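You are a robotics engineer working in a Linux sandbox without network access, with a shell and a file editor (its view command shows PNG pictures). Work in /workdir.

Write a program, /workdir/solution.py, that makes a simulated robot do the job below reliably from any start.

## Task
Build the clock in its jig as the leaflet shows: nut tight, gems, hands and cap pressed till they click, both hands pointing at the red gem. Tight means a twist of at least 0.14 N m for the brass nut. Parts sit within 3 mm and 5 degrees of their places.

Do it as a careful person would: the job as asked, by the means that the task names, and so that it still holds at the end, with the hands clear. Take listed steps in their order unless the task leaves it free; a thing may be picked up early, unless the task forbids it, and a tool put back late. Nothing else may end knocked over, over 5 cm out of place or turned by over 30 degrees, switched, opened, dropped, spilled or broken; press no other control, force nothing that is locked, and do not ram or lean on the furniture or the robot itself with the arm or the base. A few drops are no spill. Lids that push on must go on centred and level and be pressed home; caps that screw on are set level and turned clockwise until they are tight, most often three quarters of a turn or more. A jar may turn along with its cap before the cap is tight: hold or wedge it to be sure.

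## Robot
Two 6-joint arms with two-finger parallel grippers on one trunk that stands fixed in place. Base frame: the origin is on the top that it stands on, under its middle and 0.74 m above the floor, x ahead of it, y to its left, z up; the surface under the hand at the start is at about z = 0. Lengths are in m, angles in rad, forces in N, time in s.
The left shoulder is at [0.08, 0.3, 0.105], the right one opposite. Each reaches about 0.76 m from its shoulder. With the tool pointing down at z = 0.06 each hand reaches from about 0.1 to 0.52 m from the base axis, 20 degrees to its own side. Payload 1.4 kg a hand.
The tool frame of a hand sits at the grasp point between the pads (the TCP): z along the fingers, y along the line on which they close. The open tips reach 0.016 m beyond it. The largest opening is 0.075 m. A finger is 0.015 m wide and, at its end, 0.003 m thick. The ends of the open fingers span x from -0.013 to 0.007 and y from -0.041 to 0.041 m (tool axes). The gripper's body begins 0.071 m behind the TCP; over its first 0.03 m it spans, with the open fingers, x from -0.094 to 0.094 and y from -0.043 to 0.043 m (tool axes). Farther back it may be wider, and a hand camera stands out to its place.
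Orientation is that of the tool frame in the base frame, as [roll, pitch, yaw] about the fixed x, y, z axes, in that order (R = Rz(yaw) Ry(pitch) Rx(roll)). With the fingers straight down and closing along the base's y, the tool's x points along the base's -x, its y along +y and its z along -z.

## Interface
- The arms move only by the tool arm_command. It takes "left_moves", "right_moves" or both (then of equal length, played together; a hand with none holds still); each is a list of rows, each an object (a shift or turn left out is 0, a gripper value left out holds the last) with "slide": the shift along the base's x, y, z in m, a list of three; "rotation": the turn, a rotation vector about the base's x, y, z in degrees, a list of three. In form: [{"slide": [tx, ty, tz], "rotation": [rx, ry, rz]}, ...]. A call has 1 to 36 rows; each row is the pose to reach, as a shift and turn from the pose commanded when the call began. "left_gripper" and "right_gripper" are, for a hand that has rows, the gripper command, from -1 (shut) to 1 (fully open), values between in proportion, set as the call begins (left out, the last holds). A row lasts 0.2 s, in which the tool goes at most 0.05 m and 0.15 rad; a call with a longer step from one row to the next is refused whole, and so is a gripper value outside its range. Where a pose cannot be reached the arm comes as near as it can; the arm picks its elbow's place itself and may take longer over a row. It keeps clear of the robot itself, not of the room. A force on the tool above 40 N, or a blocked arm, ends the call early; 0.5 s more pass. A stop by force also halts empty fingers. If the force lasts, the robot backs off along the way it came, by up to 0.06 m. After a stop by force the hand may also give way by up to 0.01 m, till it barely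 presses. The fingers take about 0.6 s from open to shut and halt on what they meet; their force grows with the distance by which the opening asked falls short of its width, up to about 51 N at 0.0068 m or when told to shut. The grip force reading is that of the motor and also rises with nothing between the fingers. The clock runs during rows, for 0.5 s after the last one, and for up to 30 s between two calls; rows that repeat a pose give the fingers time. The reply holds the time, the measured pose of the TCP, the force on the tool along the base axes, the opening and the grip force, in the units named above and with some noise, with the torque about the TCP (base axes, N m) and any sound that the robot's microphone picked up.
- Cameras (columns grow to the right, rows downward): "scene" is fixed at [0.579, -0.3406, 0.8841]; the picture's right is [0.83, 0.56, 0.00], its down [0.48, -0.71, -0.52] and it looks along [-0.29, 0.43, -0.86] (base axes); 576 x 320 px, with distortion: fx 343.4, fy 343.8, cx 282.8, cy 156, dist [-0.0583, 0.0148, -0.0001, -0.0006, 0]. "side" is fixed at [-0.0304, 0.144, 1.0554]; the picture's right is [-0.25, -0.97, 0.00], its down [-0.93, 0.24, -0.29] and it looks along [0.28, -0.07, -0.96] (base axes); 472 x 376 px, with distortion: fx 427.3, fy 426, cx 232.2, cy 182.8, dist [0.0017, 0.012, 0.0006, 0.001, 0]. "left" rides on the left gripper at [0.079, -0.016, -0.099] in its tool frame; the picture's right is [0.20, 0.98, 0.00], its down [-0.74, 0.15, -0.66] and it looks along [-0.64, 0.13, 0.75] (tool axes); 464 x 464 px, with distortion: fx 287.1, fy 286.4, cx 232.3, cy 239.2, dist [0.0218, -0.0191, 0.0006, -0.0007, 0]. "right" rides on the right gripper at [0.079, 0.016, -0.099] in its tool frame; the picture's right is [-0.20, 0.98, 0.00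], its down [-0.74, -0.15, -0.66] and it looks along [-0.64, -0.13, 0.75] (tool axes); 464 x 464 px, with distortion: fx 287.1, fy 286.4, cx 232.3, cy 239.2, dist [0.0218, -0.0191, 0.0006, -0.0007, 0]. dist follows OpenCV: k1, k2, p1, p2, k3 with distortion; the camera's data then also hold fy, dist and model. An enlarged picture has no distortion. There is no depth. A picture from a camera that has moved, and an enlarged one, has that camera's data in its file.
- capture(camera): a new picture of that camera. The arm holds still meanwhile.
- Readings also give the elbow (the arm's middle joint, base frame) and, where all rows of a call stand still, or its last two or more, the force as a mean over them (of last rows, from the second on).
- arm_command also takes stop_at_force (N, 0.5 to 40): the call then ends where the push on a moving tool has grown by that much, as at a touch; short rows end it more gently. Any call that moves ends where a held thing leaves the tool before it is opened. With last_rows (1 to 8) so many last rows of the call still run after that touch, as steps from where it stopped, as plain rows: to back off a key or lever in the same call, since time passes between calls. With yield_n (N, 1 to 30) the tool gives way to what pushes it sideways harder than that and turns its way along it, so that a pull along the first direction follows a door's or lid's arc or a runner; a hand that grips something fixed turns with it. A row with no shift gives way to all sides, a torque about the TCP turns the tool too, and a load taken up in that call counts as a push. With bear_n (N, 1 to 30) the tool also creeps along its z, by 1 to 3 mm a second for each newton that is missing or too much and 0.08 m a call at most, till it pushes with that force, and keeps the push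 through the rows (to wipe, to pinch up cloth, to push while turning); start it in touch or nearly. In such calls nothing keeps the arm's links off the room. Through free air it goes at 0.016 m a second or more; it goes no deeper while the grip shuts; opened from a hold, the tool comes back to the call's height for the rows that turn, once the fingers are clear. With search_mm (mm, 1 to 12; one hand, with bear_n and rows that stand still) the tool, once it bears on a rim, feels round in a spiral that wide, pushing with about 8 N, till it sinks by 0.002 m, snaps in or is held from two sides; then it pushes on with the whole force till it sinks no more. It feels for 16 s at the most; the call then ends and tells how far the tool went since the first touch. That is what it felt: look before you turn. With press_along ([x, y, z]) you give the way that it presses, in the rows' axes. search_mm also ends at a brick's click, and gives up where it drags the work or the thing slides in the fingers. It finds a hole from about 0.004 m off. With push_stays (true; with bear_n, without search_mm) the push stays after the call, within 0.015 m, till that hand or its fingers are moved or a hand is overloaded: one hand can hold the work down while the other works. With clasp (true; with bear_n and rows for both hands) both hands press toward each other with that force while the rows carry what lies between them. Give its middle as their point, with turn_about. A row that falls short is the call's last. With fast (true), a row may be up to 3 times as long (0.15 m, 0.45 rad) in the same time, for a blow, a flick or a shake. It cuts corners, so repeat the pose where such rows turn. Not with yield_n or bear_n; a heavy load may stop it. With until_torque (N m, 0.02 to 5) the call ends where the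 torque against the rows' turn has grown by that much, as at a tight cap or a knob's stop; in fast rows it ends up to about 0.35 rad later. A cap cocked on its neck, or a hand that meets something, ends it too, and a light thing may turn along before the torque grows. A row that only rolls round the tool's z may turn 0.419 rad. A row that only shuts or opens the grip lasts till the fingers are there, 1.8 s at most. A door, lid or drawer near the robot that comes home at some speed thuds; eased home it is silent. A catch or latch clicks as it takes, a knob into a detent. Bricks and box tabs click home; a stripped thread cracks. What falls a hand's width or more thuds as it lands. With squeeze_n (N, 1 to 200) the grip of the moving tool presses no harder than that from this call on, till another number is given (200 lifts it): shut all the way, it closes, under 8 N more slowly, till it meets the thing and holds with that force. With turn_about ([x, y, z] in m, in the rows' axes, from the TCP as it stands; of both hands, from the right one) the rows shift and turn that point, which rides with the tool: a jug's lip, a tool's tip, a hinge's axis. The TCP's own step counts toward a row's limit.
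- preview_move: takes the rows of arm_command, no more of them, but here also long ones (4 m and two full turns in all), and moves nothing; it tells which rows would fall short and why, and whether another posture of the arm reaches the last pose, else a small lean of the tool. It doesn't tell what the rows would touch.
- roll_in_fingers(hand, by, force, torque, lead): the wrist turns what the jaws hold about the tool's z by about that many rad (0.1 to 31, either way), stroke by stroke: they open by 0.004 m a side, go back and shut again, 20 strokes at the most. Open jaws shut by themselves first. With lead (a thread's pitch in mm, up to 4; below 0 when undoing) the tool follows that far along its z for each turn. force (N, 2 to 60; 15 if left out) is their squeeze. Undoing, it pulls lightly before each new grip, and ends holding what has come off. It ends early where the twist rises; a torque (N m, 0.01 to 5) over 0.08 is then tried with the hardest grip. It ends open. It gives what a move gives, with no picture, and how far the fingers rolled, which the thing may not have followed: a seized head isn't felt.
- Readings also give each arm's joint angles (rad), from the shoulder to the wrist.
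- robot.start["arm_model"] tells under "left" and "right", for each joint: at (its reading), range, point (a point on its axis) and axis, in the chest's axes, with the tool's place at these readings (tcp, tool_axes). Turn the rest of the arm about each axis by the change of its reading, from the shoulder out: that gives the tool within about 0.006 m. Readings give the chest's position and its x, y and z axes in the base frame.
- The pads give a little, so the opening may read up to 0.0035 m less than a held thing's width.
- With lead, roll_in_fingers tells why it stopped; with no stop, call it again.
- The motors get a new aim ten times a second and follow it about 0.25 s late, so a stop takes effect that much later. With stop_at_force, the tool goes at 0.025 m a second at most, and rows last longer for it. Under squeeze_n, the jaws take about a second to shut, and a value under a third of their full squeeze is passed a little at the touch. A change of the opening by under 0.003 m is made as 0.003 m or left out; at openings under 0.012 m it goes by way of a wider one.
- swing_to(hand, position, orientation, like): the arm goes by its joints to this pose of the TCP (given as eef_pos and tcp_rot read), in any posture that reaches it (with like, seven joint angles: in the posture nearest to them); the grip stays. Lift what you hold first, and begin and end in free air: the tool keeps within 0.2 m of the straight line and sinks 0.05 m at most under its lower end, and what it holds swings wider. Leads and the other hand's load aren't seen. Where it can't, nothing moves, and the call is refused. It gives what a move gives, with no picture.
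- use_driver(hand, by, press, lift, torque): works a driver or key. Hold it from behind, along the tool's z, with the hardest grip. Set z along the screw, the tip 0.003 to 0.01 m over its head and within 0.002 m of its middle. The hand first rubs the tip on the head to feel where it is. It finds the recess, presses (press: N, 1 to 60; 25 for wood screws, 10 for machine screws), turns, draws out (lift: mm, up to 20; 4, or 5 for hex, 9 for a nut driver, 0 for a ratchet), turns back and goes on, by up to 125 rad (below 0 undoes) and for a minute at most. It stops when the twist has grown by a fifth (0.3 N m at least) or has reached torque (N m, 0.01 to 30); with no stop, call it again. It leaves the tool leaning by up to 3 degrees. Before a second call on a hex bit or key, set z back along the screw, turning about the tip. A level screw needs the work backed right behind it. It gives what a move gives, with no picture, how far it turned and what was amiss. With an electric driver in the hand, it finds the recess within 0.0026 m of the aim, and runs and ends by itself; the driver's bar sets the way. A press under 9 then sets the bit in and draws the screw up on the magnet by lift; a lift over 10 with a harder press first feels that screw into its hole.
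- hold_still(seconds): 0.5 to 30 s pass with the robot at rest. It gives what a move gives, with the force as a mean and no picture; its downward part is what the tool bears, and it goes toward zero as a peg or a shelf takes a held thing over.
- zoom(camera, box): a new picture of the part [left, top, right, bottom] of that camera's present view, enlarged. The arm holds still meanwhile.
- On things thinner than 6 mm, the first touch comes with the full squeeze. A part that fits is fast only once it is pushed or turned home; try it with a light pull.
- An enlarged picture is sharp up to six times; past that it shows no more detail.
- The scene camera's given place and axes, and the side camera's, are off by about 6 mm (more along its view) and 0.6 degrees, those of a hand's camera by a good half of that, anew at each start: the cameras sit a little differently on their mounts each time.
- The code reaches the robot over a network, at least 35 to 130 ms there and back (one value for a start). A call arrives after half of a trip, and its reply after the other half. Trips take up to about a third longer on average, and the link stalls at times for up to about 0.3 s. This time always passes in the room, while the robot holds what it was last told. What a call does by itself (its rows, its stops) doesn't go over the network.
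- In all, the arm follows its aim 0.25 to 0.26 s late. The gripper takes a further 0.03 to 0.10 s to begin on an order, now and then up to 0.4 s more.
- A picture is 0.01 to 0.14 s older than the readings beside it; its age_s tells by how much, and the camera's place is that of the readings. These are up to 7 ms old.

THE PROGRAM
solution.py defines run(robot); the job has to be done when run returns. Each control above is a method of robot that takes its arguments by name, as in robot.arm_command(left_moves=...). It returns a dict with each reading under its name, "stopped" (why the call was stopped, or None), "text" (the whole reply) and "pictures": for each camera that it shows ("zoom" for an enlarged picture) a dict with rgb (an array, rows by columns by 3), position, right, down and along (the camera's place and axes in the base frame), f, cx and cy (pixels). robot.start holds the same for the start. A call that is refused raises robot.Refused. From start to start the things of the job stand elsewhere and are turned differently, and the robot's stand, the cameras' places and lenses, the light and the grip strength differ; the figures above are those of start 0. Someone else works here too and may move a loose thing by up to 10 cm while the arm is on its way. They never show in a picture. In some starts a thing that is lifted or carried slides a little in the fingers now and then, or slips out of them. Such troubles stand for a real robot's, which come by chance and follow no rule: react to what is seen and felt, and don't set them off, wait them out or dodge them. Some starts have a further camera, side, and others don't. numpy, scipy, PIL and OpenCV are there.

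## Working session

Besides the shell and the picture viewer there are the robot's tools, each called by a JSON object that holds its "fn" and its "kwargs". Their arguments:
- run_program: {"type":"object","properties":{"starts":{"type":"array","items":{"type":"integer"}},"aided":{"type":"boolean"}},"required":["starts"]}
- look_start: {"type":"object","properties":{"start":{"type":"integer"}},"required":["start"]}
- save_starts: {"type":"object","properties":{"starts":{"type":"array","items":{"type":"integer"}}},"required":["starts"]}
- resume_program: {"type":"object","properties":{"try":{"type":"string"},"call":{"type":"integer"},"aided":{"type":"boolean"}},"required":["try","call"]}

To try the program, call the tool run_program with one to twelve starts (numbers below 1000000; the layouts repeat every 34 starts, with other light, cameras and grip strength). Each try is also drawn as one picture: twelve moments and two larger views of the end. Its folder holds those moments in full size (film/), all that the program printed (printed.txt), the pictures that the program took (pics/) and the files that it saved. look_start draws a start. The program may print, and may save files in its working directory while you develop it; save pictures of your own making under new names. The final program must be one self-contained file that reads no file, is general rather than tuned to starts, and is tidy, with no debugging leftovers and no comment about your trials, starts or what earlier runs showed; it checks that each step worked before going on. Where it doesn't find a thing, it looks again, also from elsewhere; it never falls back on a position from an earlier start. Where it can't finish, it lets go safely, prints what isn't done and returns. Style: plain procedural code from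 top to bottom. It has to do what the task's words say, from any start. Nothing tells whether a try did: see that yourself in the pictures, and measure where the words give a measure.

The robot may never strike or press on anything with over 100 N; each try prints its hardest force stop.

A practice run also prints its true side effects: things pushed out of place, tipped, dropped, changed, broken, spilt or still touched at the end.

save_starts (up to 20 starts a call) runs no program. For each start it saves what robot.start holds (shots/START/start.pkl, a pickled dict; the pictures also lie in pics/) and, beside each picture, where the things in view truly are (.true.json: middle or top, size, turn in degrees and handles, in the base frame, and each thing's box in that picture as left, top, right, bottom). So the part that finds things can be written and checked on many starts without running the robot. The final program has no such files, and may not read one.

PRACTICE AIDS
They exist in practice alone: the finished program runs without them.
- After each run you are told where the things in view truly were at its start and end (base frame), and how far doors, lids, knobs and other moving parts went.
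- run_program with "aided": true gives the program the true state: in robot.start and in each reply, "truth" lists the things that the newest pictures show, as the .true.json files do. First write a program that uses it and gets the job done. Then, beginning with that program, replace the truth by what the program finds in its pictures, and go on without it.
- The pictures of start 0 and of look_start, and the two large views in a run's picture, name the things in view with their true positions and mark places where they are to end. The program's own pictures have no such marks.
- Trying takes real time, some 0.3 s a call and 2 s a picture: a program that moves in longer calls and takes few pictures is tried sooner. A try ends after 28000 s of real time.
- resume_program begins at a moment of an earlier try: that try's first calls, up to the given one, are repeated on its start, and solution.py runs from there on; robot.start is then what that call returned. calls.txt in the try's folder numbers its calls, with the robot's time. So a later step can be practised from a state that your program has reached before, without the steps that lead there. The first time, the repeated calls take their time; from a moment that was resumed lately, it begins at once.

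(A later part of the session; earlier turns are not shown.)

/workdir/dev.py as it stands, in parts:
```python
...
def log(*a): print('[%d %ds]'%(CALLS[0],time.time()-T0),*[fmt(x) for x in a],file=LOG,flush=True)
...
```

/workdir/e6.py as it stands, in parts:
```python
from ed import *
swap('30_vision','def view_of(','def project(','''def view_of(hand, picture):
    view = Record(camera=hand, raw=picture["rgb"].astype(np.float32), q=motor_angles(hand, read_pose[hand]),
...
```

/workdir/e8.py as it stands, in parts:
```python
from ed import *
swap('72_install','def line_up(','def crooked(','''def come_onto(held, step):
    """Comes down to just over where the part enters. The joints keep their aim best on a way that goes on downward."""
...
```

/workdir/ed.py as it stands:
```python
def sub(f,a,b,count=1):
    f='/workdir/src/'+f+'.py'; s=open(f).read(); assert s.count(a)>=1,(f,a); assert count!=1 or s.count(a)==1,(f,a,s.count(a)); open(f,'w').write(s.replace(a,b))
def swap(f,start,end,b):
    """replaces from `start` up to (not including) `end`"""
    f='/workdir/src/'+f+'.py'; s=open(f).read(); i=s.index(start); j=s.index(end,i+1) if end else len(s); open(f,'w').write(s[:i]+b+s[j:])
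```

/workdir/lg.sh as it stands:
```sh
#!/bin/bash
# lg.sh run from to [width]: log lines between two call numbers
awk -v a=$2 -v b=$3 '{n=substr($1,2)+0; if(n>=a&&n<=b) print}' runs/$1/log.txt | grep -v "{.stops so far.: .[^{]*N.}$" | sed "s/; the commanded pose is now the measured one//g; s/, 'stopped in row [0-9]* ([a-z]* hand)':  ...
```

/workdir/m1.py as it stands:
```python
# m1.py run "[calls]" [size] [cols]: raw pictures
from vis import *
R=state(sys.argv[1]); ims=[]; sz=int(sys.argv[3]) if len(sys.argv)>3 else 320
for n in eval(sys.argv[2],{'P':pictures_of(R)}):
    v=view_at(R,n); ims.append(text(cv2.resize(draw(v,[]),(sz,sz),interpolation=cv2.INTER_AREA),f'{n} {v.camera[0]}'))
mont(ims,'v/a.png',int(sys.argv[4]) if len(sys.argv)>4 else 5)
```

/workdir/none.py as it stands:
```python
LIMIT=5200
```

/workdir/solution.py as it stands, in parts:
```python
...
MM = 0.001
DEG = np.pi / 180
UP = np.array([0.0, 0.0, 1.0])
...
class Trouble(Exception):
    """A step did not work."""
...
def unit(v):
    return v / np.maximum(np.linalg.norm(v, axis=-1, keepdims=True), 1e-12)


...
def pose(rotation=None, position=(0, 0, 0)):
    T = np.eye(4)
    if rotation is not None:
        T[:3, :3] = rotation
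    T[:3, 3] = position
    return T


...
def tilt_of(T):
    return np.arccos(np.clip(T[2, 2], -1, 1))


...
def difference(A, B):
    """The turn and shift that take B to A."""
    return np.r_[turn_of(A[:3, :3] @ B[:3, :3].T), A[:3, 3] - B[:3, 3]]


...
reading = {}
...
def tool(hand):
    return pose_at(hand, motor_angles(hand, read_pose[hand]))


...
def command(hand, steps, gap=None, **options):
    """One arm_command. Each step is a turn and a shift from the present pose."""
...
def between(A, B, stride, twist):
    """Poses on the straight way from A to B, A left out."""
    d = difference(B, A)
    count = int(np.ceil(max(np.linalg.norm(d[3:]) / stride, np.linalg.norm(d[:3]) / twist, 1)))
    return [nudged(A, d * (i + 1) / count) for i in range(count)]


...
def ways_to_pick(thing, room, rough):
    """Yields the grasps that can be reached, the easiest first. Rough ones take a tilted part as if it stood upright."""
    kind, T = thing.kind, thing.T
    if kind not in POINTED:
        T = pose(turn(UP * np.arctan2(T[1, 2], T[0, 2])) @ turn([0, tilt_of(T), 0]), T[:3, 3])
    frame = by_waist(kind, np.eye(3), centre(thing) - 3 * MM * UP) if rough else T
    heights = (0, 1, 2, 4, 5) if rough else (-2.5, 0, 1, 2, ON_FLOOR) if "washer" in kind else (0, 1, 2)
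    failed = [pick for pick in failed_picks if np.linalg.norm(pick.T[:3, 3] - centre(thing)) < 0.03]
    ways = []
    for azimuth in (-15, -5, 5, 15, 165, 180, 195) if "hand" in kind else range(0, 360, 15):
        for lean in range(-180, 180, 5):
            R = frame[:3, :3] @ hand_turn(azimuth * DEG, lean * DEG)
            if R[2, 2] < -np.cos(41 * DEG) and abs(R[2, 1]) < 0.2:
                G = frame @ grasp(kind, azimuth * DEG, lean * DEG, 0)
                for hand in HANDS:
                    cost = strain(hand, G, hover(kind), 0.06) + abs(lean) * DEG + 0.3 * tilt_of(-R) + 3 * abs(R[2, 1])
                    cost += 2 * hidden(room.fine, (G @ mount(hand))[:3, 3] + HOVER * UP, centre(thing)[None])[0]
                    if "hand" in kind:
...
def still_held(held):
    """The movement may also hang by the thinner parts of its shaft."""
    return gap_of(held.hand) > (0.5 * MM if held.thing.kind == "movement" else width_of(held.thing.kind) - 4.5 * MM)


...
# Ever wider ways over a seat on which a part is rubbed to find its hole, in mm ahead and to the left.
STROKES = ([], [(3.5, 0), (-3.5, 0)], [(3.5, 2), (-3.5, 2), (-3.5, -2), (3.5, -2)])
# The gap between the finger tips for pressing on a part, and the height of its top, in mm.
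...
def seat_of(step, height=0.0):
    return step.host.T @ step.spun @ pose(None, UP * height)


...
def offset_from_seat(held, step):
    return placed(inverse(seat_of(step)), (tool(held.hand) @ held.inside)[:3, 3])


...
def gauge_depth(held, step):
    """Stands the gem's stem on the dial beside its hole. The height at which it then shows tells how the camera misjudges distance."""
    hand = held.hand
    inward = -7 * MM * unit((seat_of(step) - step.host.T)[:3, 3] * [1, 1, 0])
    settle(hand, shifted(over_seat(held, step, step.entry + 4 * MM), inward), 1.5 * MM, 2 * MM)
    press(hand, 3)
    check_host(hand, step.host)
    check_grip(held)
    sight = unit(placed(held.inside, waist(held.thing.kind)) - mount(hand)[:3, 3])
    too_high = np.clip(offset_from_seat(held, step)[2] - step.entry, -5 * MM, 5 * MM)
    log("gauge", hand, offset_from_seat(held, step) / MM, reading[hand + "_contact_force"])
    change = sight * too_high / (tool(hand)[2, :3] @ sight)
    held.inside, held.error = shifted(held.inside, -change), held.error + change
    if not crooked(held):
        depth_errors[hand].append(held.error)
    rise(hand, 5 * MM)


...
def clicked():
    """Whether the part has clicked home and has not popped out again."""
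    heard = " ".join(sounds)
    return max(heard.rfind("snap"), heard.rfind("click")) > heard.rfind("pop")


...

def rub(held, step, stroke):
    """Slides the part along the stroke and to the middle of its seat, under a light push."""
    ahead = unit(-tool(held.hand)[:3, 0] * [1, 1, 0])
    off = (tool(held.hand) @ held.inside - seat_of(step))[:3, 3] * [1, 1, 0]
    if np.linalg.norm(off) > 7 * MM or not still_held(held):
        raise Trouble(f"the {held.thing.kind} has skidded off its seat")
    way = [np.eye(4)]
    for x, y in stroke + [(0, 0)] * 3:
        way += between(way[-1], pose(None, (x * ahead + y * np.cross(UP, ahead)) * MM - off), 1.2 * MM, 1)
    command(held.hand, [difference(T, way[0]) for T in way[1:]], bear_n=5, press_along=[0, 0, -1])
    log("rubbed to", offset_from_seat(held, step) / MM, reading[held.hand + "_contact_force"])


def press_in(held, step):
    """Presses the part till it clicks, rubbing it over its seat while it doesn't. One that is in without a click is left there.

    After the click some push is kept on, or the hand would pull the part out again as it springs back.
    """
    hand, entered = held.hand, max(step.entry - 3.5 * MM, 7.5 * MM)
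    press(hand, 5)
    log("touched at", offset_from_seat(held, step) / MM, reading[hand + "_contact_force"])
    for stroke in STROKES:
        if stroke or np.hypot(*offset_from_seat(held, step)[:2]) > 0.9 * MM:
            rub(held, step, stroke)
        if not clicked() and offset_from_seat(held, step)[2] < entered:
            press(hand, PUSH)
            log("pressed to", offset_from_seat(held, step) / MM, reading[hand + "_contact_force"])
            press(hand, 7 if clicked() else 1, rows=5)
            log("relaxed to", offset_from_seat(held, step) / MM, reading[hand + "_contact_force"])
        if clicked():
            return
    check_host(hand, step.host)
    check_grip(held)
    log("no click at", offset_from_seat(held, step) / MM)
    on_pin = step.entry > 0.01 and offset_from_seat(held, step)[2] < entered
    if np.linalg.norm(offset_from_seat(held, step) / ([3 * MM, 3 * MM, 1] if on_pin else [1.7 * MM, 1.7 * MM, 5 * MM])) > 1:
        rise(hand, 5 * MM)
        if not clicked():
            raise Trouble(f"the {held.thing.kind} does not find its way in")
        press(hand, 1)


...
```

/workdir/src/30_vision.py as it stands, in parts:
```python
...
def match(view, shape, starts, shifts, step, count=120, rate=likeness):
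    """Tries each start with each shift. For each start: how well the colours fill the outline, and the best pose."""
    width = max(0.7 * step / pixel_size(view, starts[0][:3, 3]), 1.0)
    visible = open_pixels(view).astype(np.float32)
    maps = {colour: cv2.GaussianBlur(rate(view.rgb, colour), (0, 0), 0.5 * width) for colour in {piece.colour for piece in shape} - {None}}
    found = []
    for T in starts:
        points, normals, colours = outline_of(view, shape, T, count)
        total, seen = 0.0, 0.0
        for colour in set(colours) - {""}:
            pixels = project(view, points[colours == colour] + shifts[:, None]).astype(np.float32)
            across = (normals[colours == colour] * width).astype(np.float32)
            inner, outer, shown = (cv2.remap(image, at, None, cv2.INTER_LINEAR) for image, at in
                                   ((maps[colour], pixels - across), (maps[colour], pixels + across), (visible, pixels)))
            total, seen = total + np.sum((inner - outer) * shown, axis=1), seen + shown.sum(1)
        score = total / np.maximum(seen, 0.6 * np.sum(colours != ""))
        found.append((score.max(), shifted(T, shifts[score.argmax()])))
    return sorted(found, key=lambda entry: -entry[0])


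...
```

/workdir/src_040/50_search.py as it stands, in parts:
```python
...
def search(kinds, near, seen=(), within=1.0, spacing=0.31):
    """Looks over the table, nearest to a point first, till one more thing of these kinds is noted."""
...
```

```bash
cd /workdir && cat > c3.py <<'E'
# touch statistics of press_in
import re,glob,sys,numpy as np
np.set_printoptions(precision=2,suppress=True,linewidth=170)
for pat in sys.argv[1:]:
    rows=[]
    for d in sorted(glob.glob('runs/%s*'%pat)):
        L=open(d+'/log.txt').read().split('\n'); last=None; cur=None; kind=None; calls=0
        for l in L:
            m=re.search(r'in hand (.*?) q',l)
            if m: kind=m[1]
            m=re.search(r'(?:onto|settled) (\[.*?\])',l)
            if m: last=eval(m[1]); calls+=1
            m=re.search(r'touched at (\[.*?\])',l)
            if m: cur=dict(kind=kind,last=last,touch=eval(m[1]),rubs=0,press=0,ok=False,calls=calls); rows.append(cur); calls=0; continue
            if cur:
                cur['rubs']+='rubbed to' in l; cur['press']+='pressed to' in l
                if 'snap' in l: cur['ok']=True
                if 'CHECKPOINT' in l or 'TROUBLE' in l: cur=None
    for k in ('gem','hour','minute','cap'):
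        r=[x for x in rows if k in x['kind']]
        if not r: continue
        dr=np.array([np.hypot(*(np.array(x['touch'])-x['last'])[:2]) for x in r]); t=np.array([np.hypot(*x['touch'][:2]) for x in r])
        print(pat,k,len(r),'ok %.2f'%np.mean([x['ok'] for x in r]),'first press %.2f'%np.mean([x['ok'] and x['press']<=1 for x in r]),'rubs %.2f'%np.mean([x['rubs'] for x in r]),'drift',np.percentile(dr,[50,90]),'touch off',np.percentile(t,[50,90]),'ontos %.1f'%np.mean([x['calls'] for x in r]))
E
python3 c3.py 035 040 041; for s in 74 82; do grep -h "TROUBLE \(blue\|pink\|cap\)" -B22 runs/041_start$s/log.txt | grep -v "preview\|TROUBLE in" | sed 's/, /,/g' | cut -c1-120 | head -44; done | head -70
```

```text
035 gem 130 ok 0.86 first press 0.65 rubs 0.93 drift [0.72 1.87] touch off [0.8  1.86] ontos 2.8
035 hour 9 ok 1.00 first press 0.78 rubs 0.67 drift [0.71 1.45] touch off [0.57 1.15] ontos 1.6
035 minute 10 ok 0.90 first press 0.90 rubs 0.70 drift [0.6  1.41] touch off [0.7  0.91] ontos 1.4
035 cap 9 ok 1.00 first press 0.89 rubs 0.44 drift [0.81 1.4 ] touch off [0.72 1.17] ontos 1.0
040 gem 131 ok 0.89 first press 0.66 rubs 0.98 drift [0.63 1.58] touch off [0.82 1.82] ontos 2.6
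040 hour 9 ok 0.78 first press 0.56 rubs 1.33 drift [0.41 1.54] touch off [0.7  1.53] ontos 1.2
040 minute 5 ok 0.80 first press 0.80 rubs 0.60 drift [0.45 0.89] touch off [0.67 0.88] ontos 1.6
040 cap 4 ok 1.00 first press 1.00 rubs 0.75 drift [1.06 1.25] touch off [1.09 1.44] ontos 1.2
041 gem 53 ok 0.89 first press 0.74 rubs 0.85 drift [0.63 1.27] touch off [0.72 1.66] ontos 2.1
041 hour 4 ok 1.00 first press 1.00 rubs 0.00 drift [0.62 0.77] touch off [0.38 0.68] ontos 1.2
041 minute 4 ok 1.00 first press 1.00 rubs 0.75 drift [0.51 0.9 ] touch off [0.83 1.03] ontos 3.2
041 cap 6 ok 0.50 first press 0.50 rubs 1.00 drift [0.84 1.43] touch off [0.77 1.66] ontos 1.2
[400 935s] arrived True r[-0.1,0.2,-0.3] s[-0.4,-0.4,-0.0]
[401 937s] gap blue gem 7 15.2
[402 938s] gap blue gem 200 14.8
[404 940s] in hand blue gem q 0.83 s 0.81 r[-0.2,-0.1,-0.1] s[3.2,0.1,-1.2] [1.8,0.1,12.4]
[407 947s] host dial q 0.46 r[-0.6,-0.2,-0.0] s[0.6,-0.3,-0.1]
[408 948s] in hand blue gem q 0.86 s 0.8 r[-0.2,0.3,0.0] s[1.5,-0.2,-1.9] [2.3,0.1,11.8]
[408 948s] off [-1.3,1.1,15.4] 1.28
[410 951s] onto [-0.3,-0.6,7.1]
[411 957s] touched at [-0.1,-0.5,4.9] [0.2,0.9,5.9]
[412 964s] pressed to [-2.7,-1.4,0.2] [-0.1,0.0,27.4]
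[413 967s] relaxed to [-0.0,-1.0,4.7] [-1.5,-0.7,0.5]
[414 976s] rubbed to [0.1,-0.7,4.4] [-1.3,-0.4,6.0]
[415 983s] pressed to [-2.4,-0.6,-0.2] [-0.2,0.7,25.2]
[416 987s] relaxed to [0.5,-1.0,4.5] [-2.7,-1.3,0.9]
[417 1001s] rubbed to [0.3,-0.8,4.2] [1.4,0.1,9.2]
[418 1007s] pressed to [-2.1,-0.5,0.4] [0.9,-0.7,27.5]
[419 1010s] relaxed to [0.6,-0.3,4.7] [-2.5,-1.2,0.2]
[420 1011s] host dial q 0.45 r[0.1,0.1,0.2] s[-0.2,1.9,0.0]
[421 1012s] in hand blue gem q 0.84 s 0.79 r[0.7,0.7,-0.1] s[1.0,-0.3,-1.5] [2.4,0.0,11.6]
[421 1012s] no click at [0.3,-2.3,4.7]
[422 1013s] TROUBLE blue gem the blue gem does not find its way in
--
[681 1628s] arrived True r[0.1,0.1,0.3] s[0.7,0.4,-0.0]
[682 1630s] gap pink gem 7 15.6
[683 1631s] gap pink gem 200 14.4
[685 1632s] in hand pink gem q 0.88 s 0.78 r[-0.0,-0.6,0.0] s[0.4,0.1,-2.3] [3.0,0.1,10.9]
[687 1639s] host dial q 0.42 r[0.1,-0.3,-0.4] s[2.0,0.5,0.7]
[688 1640s] in hand pink gem q 0.7 s 0.59 r[-0.1,-0.2,0.0] s[1.0,-0.2,-1.4] [3.0,0.1,10.8]
[688 1640s] off [-2.1,0.8,15.0] 0.75
[690 1642s] onto [-0.6,-0.5,6.5]
[691 1653s] touched at [0.2,-0.6,2.1] [-1.3,-0.5,11.0]
[692 1666s] pressed to [-0.7,-0.2,-1.6] [-7.0,-3.1,28.1]
[693 1671s] relaxed to [2.5,-0.1,6.8] [-2.3,-0.3,-0.6]
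[694 1685s] rubbed to [-0.7,-0.3,2.5] [-3.1,-1.6,7.0]
[695 1697s] pressed to [-2.6,-0.1,-2.8] [-6.9,-4.5,29.2]
[696 1701s] relaxed to [0.4,-0.6,6.3] [-0.5,-1.3,-0.8]
[697 1725s] rubbed to [-0.2,0.3,2.6] [1.7,-0.3,4.3]
[698 1736s] pressed to [-1.8,-0.0,-2.4] [-8.5,-3.1,29.5]
[699 1741s] relaxed to [-0.1,0.6,6.1] [0.2,-1.2,-0.7]
[700 1742s] host dial q 0.45 r[0.1,-0.1,0.7] s[0.3,0.7,-0.4]
[701 1742s] in hand pink gem q 0.69 s 0.61 r[-0.3,-0.5,0.3] s[1.3,-0.1,-1.8] [3.3,0.1,10.4]
[701 1742s] no click at [-0.1,0.2,6.7]
[702 1743s] TROUBLE pink gem the pink gem does not find its way in
--
[1408 2709s] gap cap 7 12.5
[1409 2710s] gap cap 200 12.0
[1411 2712s] in hand cap q 0.8 s 0.77 r[-0.1,-0.2,-0.4] s[2.3,0.1,-1.8] [3.4,0.1,12.9]
[1413 2718s] host dial q 0.56 r[-0.1,0.2,0.0] s[-0.2,0.3,-1.3]
[1414 2718s] in hand cap q 0.7 s 0.7 r[-0.4,-0.5,-0.1] s[1.2,-0.2,-1.9] [3.7,0.1,12.4]
[1414 2718s] off [1.3,-0.7,17.4] 1.17
[1416 2721s] onto [-2.0,1.2,7.2]
[1419 2725s] onto [-0.4,-0.3,8.2]
[1420 2731s] touched at [-1.8,-0.2,4.8] [1.5,-0.9,10.7]
[1421 2736s] rubbed to [-1.5,-0.5,4.9] [-1.2,0.7,3.2]
[1422 2746s] pressed to [-6.4,0.3,-0.5] [0.4,-1.2,21.8]
[1423 2751s] relaxed to [-6.3,0.1,0.2] [-3.0,2.0,1.4]
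[1424 2777s] rubbed to [-6.2,0.2,-0.2] [-2.0,2.5,6.1]
[1425 2792s] pressed to [-9.2,0.7,-4.2] [1.0,-1.4,29.6]
[1426 2801s] relaxed to [-5.6,0.2,0.3] [-3.4,2.2,0.5]
[1427 2837s] rubbed to [-5.5,0.2,0.4] [-1.6,1.0,5.4]
[1428 2854s] pressed to [-7.9,0.5,-3.5] [0.2,0.1,27.3]
[1429 2863s] relaxed to [-4.2,-0.0,0.9] [-3.1,2.0,3.1]
[1430 2864s] host dial q 0.59 r[-0.2,-0.2,0.4] s[2.7,-1.6,0.2]
[1431 2866s] in hand cap q 0.5 s 0.56 r[-0.0,-6.3,-0.2] s[1.1,-0.3,-2.2] [4.3,0.0,11.6]
[1431 2866s] no click at [-7.2,0.0,1.6]
[1432 2871s] TROUBLE cap the cap does not find its way in
--
[1444 2890s] off [-3.8,0.3,16.9] 15.33
[1447 2894s] host dial q 0.54 r[0.0,-0.1,-0.5] s[-0.3,-1.4,-0.2]
[1448 2895s] in hand cap q 0.48 s 0.35 r[0.4,9.1,-0.1] s[2.1,-0.3,-1.6] [5.6,0.1,9.4]
```

```bash
cd /workdir && ./lg.sh 041_start82 778 935 140 | grep -v "preview\|search\|things\| gap \|arrived" | head -60; python3 m1.py 041_start82 "[751,756,760,763,766,778]" 300 6
```

```text
[778 1657s] inspect failed green gem None
[779 1658s] inspect failed green gem None
[798 1686s] inspect right green gem (215.0 -21.0 7.5 y-177.4 t88.8) q 0.64 s 0.92 moved [-0.1,0.2,-0.4] sunk 0.46
[813 1696s] in hand green gem q 0.66 s 0.71 r[0.7,3.3,0.9] s[1.5,-0.4,-4.8] [2.2,-0.5,7.0]
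[813 1696s] lay (254.8 -66.9 28.4 y-130.0 t178.5) (256.5 -71.6 20.0 y-153.1 t90.0)
[815 1701s] in hand green gem q 0.57 s 0.75 r[0.5,1.0,0.5] s[1.6,0.3,-2.0] [2.8,-0.4,6.4]
[817 1705s] laid r[-0.4,0.2,0.1] s[-1.0,-1.3,1.6] (255.0 -73.4 22.3 y-131.5 t91.0) [-1.3,-0.8,4.3]
[820 1708s] inspect right gem (257.8 -70.9 18.4 y123.7 t88.3) q 0.61 s 0.74 moved [2.6,2.4,-3.7] sunk 1.55
[820 1709s] plan green gem (257.8 -70.9 19.9 y123.7 t88.3) left (252.0 -60.9 30.0 y119.9 t141.7) lean -50.0 direct False rough False 2.34 ga
[826 1720s] inspect left green gem (258.7 -69.4 20.6 y-108.8 t90.0) q 0.74 s 0.57 moved [0.9,1.5,0.6] sunk -0.64
[832 1728s] in hand green gem q 0.71 s 0.32 r[-0.1,18.6,-0.3] s[1.8,0.2,1.6] [1.6,0.2,12.1]
[832 1729s] lay (287.2 -69.7 31.2 y17.5 t148.5) (294.7 -67.8 16.0 y17.2 t0.6)
[834 1734s] in hand green gem q 0.68 s 0.57 r[0.1,-2.0,0.6] s[0.3,-0.3,-0.9] [1.2,0.1,12.7]
[836 1737s] laid r[1.0,-1.1,-0.2] s[1.5,2.3,-0.9] (296.2 -65.3 14.6 y16.5 t0.7) [-0.7,0.8,2.1]
[839 1741s] inspect left green gem (294.7 -66.3 17.1 y6.7 t31.2) q 0.79 s 0.74 moved [0.5,-0.7,2.0] sunk -0.99
[846 1757s] inspect right green gem (291.3 -69.2 13.9 y8.0 t30.2) q 0.7 s 0.89 moved [-3.5,-2.9,-2.2] sunk 2.22
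[854 1764s] in hand green gem q 0.78 s 0.76 r[0.2,-0.5,-0.1] s[-0.7,-0.0,-1.1] [2.8,0.0,13.6]
[856 1769s] host dial q 0.38 r[0.8,0.0,1.3] s[7.1,11.5,2.1]
[857 1769s] in hand green gem q 0.66 s 0.56 r[-0.2,0.3,0.1] s[0.8,0.1,-1.1] [2.6,-0.1,13.8]
[857 1769s] off [-17.3,-2.0,14.9] 0.82
[860 1772s] host dial q 0.37 r[0.2,0.2,0.5] s[-2.1,1.8,0.5]
[861 1772s] in hand green gem q 0.68 s 0.56 r[-0.1,0.1,0.0] s[1.0,0.2,-1.4] [2.6,-0.1,13.8]
[861 1772s] off [0.1,-2.4,12.6] 0.41
[865 1780s] host dial q 0.41 r[-0.1,-0.0,-0.4] s[0.0,0.2,-0.2]
[866 1780s] in hand green gem q 0.6 s 0.57 r[-0.3,0.5,-0.1] s[0.9,0.3,-1.3] [2.6,-0.0,13.9]
[866 1780s] gauge right [-1.3,6.4,2.7] [1.4,1.7,-0.1]
[868 1782s] host dial q 0.39 r[0.1,0.1,0.0] s[0.3,-0.4,0.7]
[869 1782s] in hand green gem q 0.68 s 0.59 r[-0.1,-0.3,0.1] s[-0.7,-0.1,1.1] [2.4,-0.0,14.2]
[869 1782s] off [-0.8,6.7,7.3] 1.02
[872 1784s] host dial q 0.38 r[-0.1,-0.2,0.3] s[1.7,0.1,-2.0]
[873 1785s] in hand green gem q 0.7 s 0.6 r[0.0,0.0,-0.1] s[-0.4,-0.2,0.7] [2.5,-0.1,14.0]
[873 1785s] off [-0.8,0.5,16.5] 0.29
[875 1788s] onto [0.6,-0.4,7.1]
[876 1798s] touched at [-0.4,-0.6,1.6] [0.9,0.5,9.9]
[877 1812s] pressed to [-1.7,-0.5,-7.5] [-5.3,-6.7,26.3]
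[878 1820s] relaxed to [0.1,-0.5,2.6] [-3.6,-3.7,-1.9]
[879 1836s] rubbed to [0.1,-0.1,1.2] [0.4,0.2,10.8]
[880 1851s] pressed to [-1.3,-0.2,-7.2] [-5.8,-6.4,26.3]
[881 1859s] relaxed to [0.3,0.3,2.3] [-3.7,-3.4,-1.6]
[882 1891s] rubbed to [0.3,0.2,1.8] [-3.7,-4.3,1.2]
[883 1906s] pressed to [-0.9,0.4,-7.7] [-7.8,-8.3,25.9]
[884 1915s] relaxed to [0.5,0.4,2.4] [-3.4,-3.7,-0.6]
[885 1916s] host dial q 0.41 r[-0.2,0.1,0.2] s[-0.5,-0.3,1.1]
[886 1917s] in hand green gem q 0.59 s 0.57 r[-0.2,0.8,-0.1] s[-0.3,-0.0,0.7] [2.6,0.0,14.0]
[886 1917s] no click at [0.5,0.3,1.4]
[889 1920s] host dial q 0.41 r[0.2,-0.0,0.6] s[0.2,2.0,-1.3]
[890 1920s] lies green gem (-2.5 -0.5 3.0 y2.3 t2.8) 0.71 0.84
[896 1934s] pressed on top [0.0,-0.8,7.2] [-6.0,-6.4,26.7]
[900 1940s] host dial q 0.41 r[0.2,0.1,0.0] s[-1.0,1.2,0.1]
[901 1940s] lies green gem (-3.2 -0.3 4.2 y4.3 t3.0) 0.68 0.82
[907 1951s] pressed on top [0.1,-0.1,6.8] [-7.0,-6.8,27.4]
[911 1958s] host dial q 0.42 r[-0.0,-0.1,-1.6] s[0.6,-0.7,0.1]
[912 1958s] lies green gem (-2.2 -0.5 3.0 y1.5 t1.8) 0.71 0.84
[912 1958s] placed True
[916 1968s] TROUBLE green gem the green gem is not home
[919 1972s] inspect left green gem (386.1 90.5 47.0 y1.0 t1.3) q 0.72 s 0.77 moved [-1.0,0.4,-1.9] sunk 1.87
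[925 1981s] in hand green gem q 0.72 s 0.64 r[-1.6,-3.1,0.3] s[-0.6,0.2,-0.8] [1.5,0.1,14.3]
[928 1984s] host dial q 0.61 r[-0.2,0.3,-0.5] s[-0.3,0.2,1.0]
[929 1984s] in hand green gem q 0.77 s 0.74 r[-0.3,-0.2,-0.2] s[0.7,-0.2,-1.1] [1.3,0.1,14.5]
[929 1984s] off [0.8,-0.5,13.2] 0.7
```

View /workdir/v/a.png

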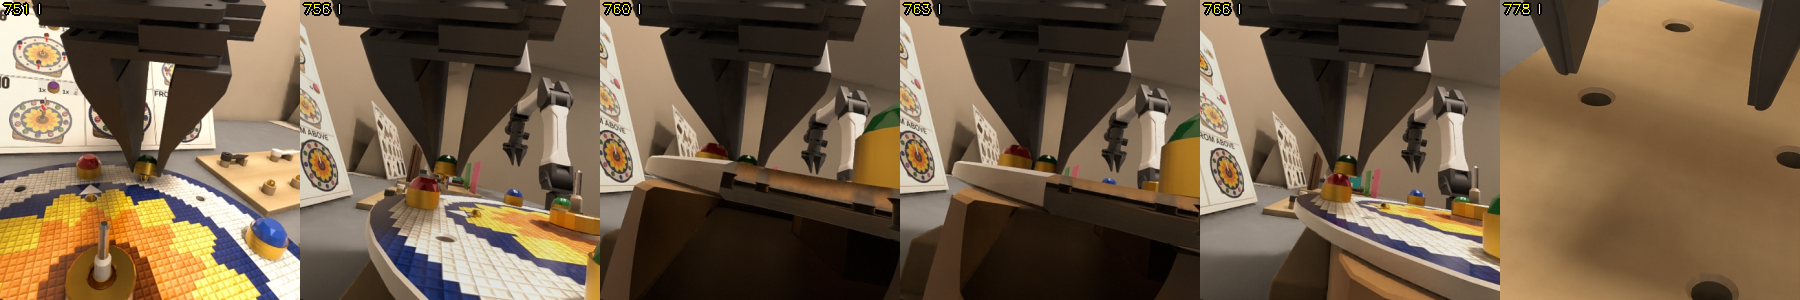

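```bash
cd /workdir && cat > c4.py <<'E'
import re,glob,numpy as np
np.set_printoptions(precision=2,suppress=True,linewidth=170)
rows=[];st=[]
for d in sorted(glob.glob('runs/035*')+glob.glob('runs/04*')):
    L=[l for l in open(d+'/log.txt') if '  >' not in l or 'snap' in l]
    for i,(a,b) in enumerate(zip(L,L[1:])):
        m=re.search(r'touched at (\[.*?\])',a); k=re.search(r'rubbed to (\[.*?\])',b)
        if m and k: p,q=np.array(eval(m[1])),np.array(eval(k[1])); n=np.hypot(*p[:2]); rows.append((n,(p-q)[:2]@p[:2]/n,np.hypot(*q[:2])))
        if m:
            p=eval(m[1]); q=eval(k[1]) if k else p; ok='snap' in ''.join(L[i+1:i+3+bool(k)]).split('relaxed')[0]
            st.append((np.hypot(*q[:2]),q[2],ok))
R=np.array(rows)
for lo,hi in ((.9,1.3),(1.3,1.8),(1.8,2.5),(2.5,5)):
    k=R[(R[:,0]>lo)&(R[:,0]<=hi)]; print(lo,hi,len(k),'moved',np.percentile(k[:,1],[10,50,90]),'left',np.median(k[:,2]))
S=np.array(st)
for lo,hi in ((0,.5),(.5,.9),(.9,1.3),(1.3,4)): k=S[(S[:,0]>=lo)&(S[:,0]<hi)]; print('off',lo,hi,len(k),k[:,2].mean())
for lo,hi in ((-9,0),(0,1),(1,2),(2,3),(3,4),(4,5),(5,7.5)): k=S[(S[:,1]>=lo)&(S[:,1]<hi)]; print('z',lo,hi,len(k),k[:,2].mean().round(2))
E
python3 c4.py
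```

```text
0.9 1.3 80 moved [0.01 0.23 0.96] left 0.9219544457292888
1.3 1.8 32 moved [0.11 0.59 1.19] left 1.0246834584086284
1.8 2.5 22 moved [0.11 0.57 1.58] left 1.4541322061754878
2.5 5 15 moved [0.19 0.43 2.3 ] left 2.3769728648009427
off 0 0.5 117 0.7948717948717948
off 0.5 0.9 154 0.7662337662337663
off 0.9 1.3 58 0.5517241379310345
off 1.3 4 45 0.26666666666666666
z -9 0 18 0.61
z 0 1 83 0.87
z 1 2 132 0.9
z 2 3 57 0.56
z 3 4 44 0.11
z 4 5 18 0.17
z 5 7.5 6 0.67
```

```bash
cd /workdir && cat > e9.py <<'E'
from ed import *
sub('72_install','[(3.5, 0), (-3.5, 0)], [(3.5, 2), (-3.5, 2), (-3.5, -2), (3.5, -2)])','[(4, 0), (-4, 0)], [(4, 2.7), (-4, 2.7), (-4, -2.7), (4, -2.7)])')
swap('72_install','def rub(','def press_in(','''def rub(held, step, stroke):
    """Slides the part along the stroke and to the middle of its seat, under a light push. The arm yields a little before it slides."""
    ahead = unit(-tool(held.hand)[:3, 0] * [1, 1, 0])
    off = (tool(held.hand) @ held.inside - seat_of(step))[:3, 3] * [1, 1, 0]
    if np.linalg.norm(off) > 5 * MM or not still_held(held):
        raise Trouble(f"the {held.thing.kind} has skidded off its seat")
    way, end = [np.eye(4)], -off - (0 if stroke else 1.5 * MM) * unit(off)
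    for place in [(x * ahead + y * np.cross(UP, ahead)) * MM - off for x, y in stroke] + [end] * 3:
        way += between(way[-1], pose(None, place), 1.2 * MM, 1)
    command(held.hand, [difference(T, way[0]) for T in way[1:]], bear_n=5, press_along=[0, 0, -1])
    log("rubbed to", offset_from_seat(held, step) / MM, reading[held.hand + "_contact_force"])


''')
sub('72_install','''    hand, entered = held.hand, max(step.entry - 3.5 * MM, 7.5 * MM)
''','''    hand, entered = held.hand, max(step.entry - 3.5 * MM, 2.9 * MM)
''')
sub('72_install','''        if not clicked() and offset_from_seat(held, step)[2] < entered:''','''        if not clicked() and offset_from_seat(held, step)[2] < max(entered, 7.5 * MM * (stroke is STROKES[-1])):''')
sub('72_install','''    change = sight * too_high / (tool(hand)[2, :3] @ sight)''','''    change = sight * too_high / min(tool(hand)[2, :3] @ sight, -0.6)''')
sub('60_plan','''    ways = []
    for seat in step.seats:''','''    if tilt_of(-inside) > 38 * DEG:
        return None
    ways = []
    for seat in step.seats:''')
sub('30_vision','0.6 * np.sum(colours != ""))','0.6 * np.sum(colours != "") + 1e-9)')
E
python3 e9.py; sed -n '/^def match/,/^def seek/p' src/30_vision.py | tail -8; ./mk.sh none.py; python3 lint.py solution.py
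```

```text
                                   ((maps[colour], pixels - across), (maps[colour], pixels + across), (visible, pixels)))
            total, seen = total + np.sum((inner - outer) * shown, axis=1), seen + shown.sum(1)
        score = total / np.maximum(seen, 0.6 * np.sum(colours != "") + 1e-9)
        found.append((score.max(), shifted(T, shifts[score.argmax()])))
    return sorted(found, key=lambda entry: -entry[0])


def seek_edges(view, pixels, normals, colours, reach):
undefined BLOB in resume
unused globals ['LIMIT', '_', 'go_on']
```

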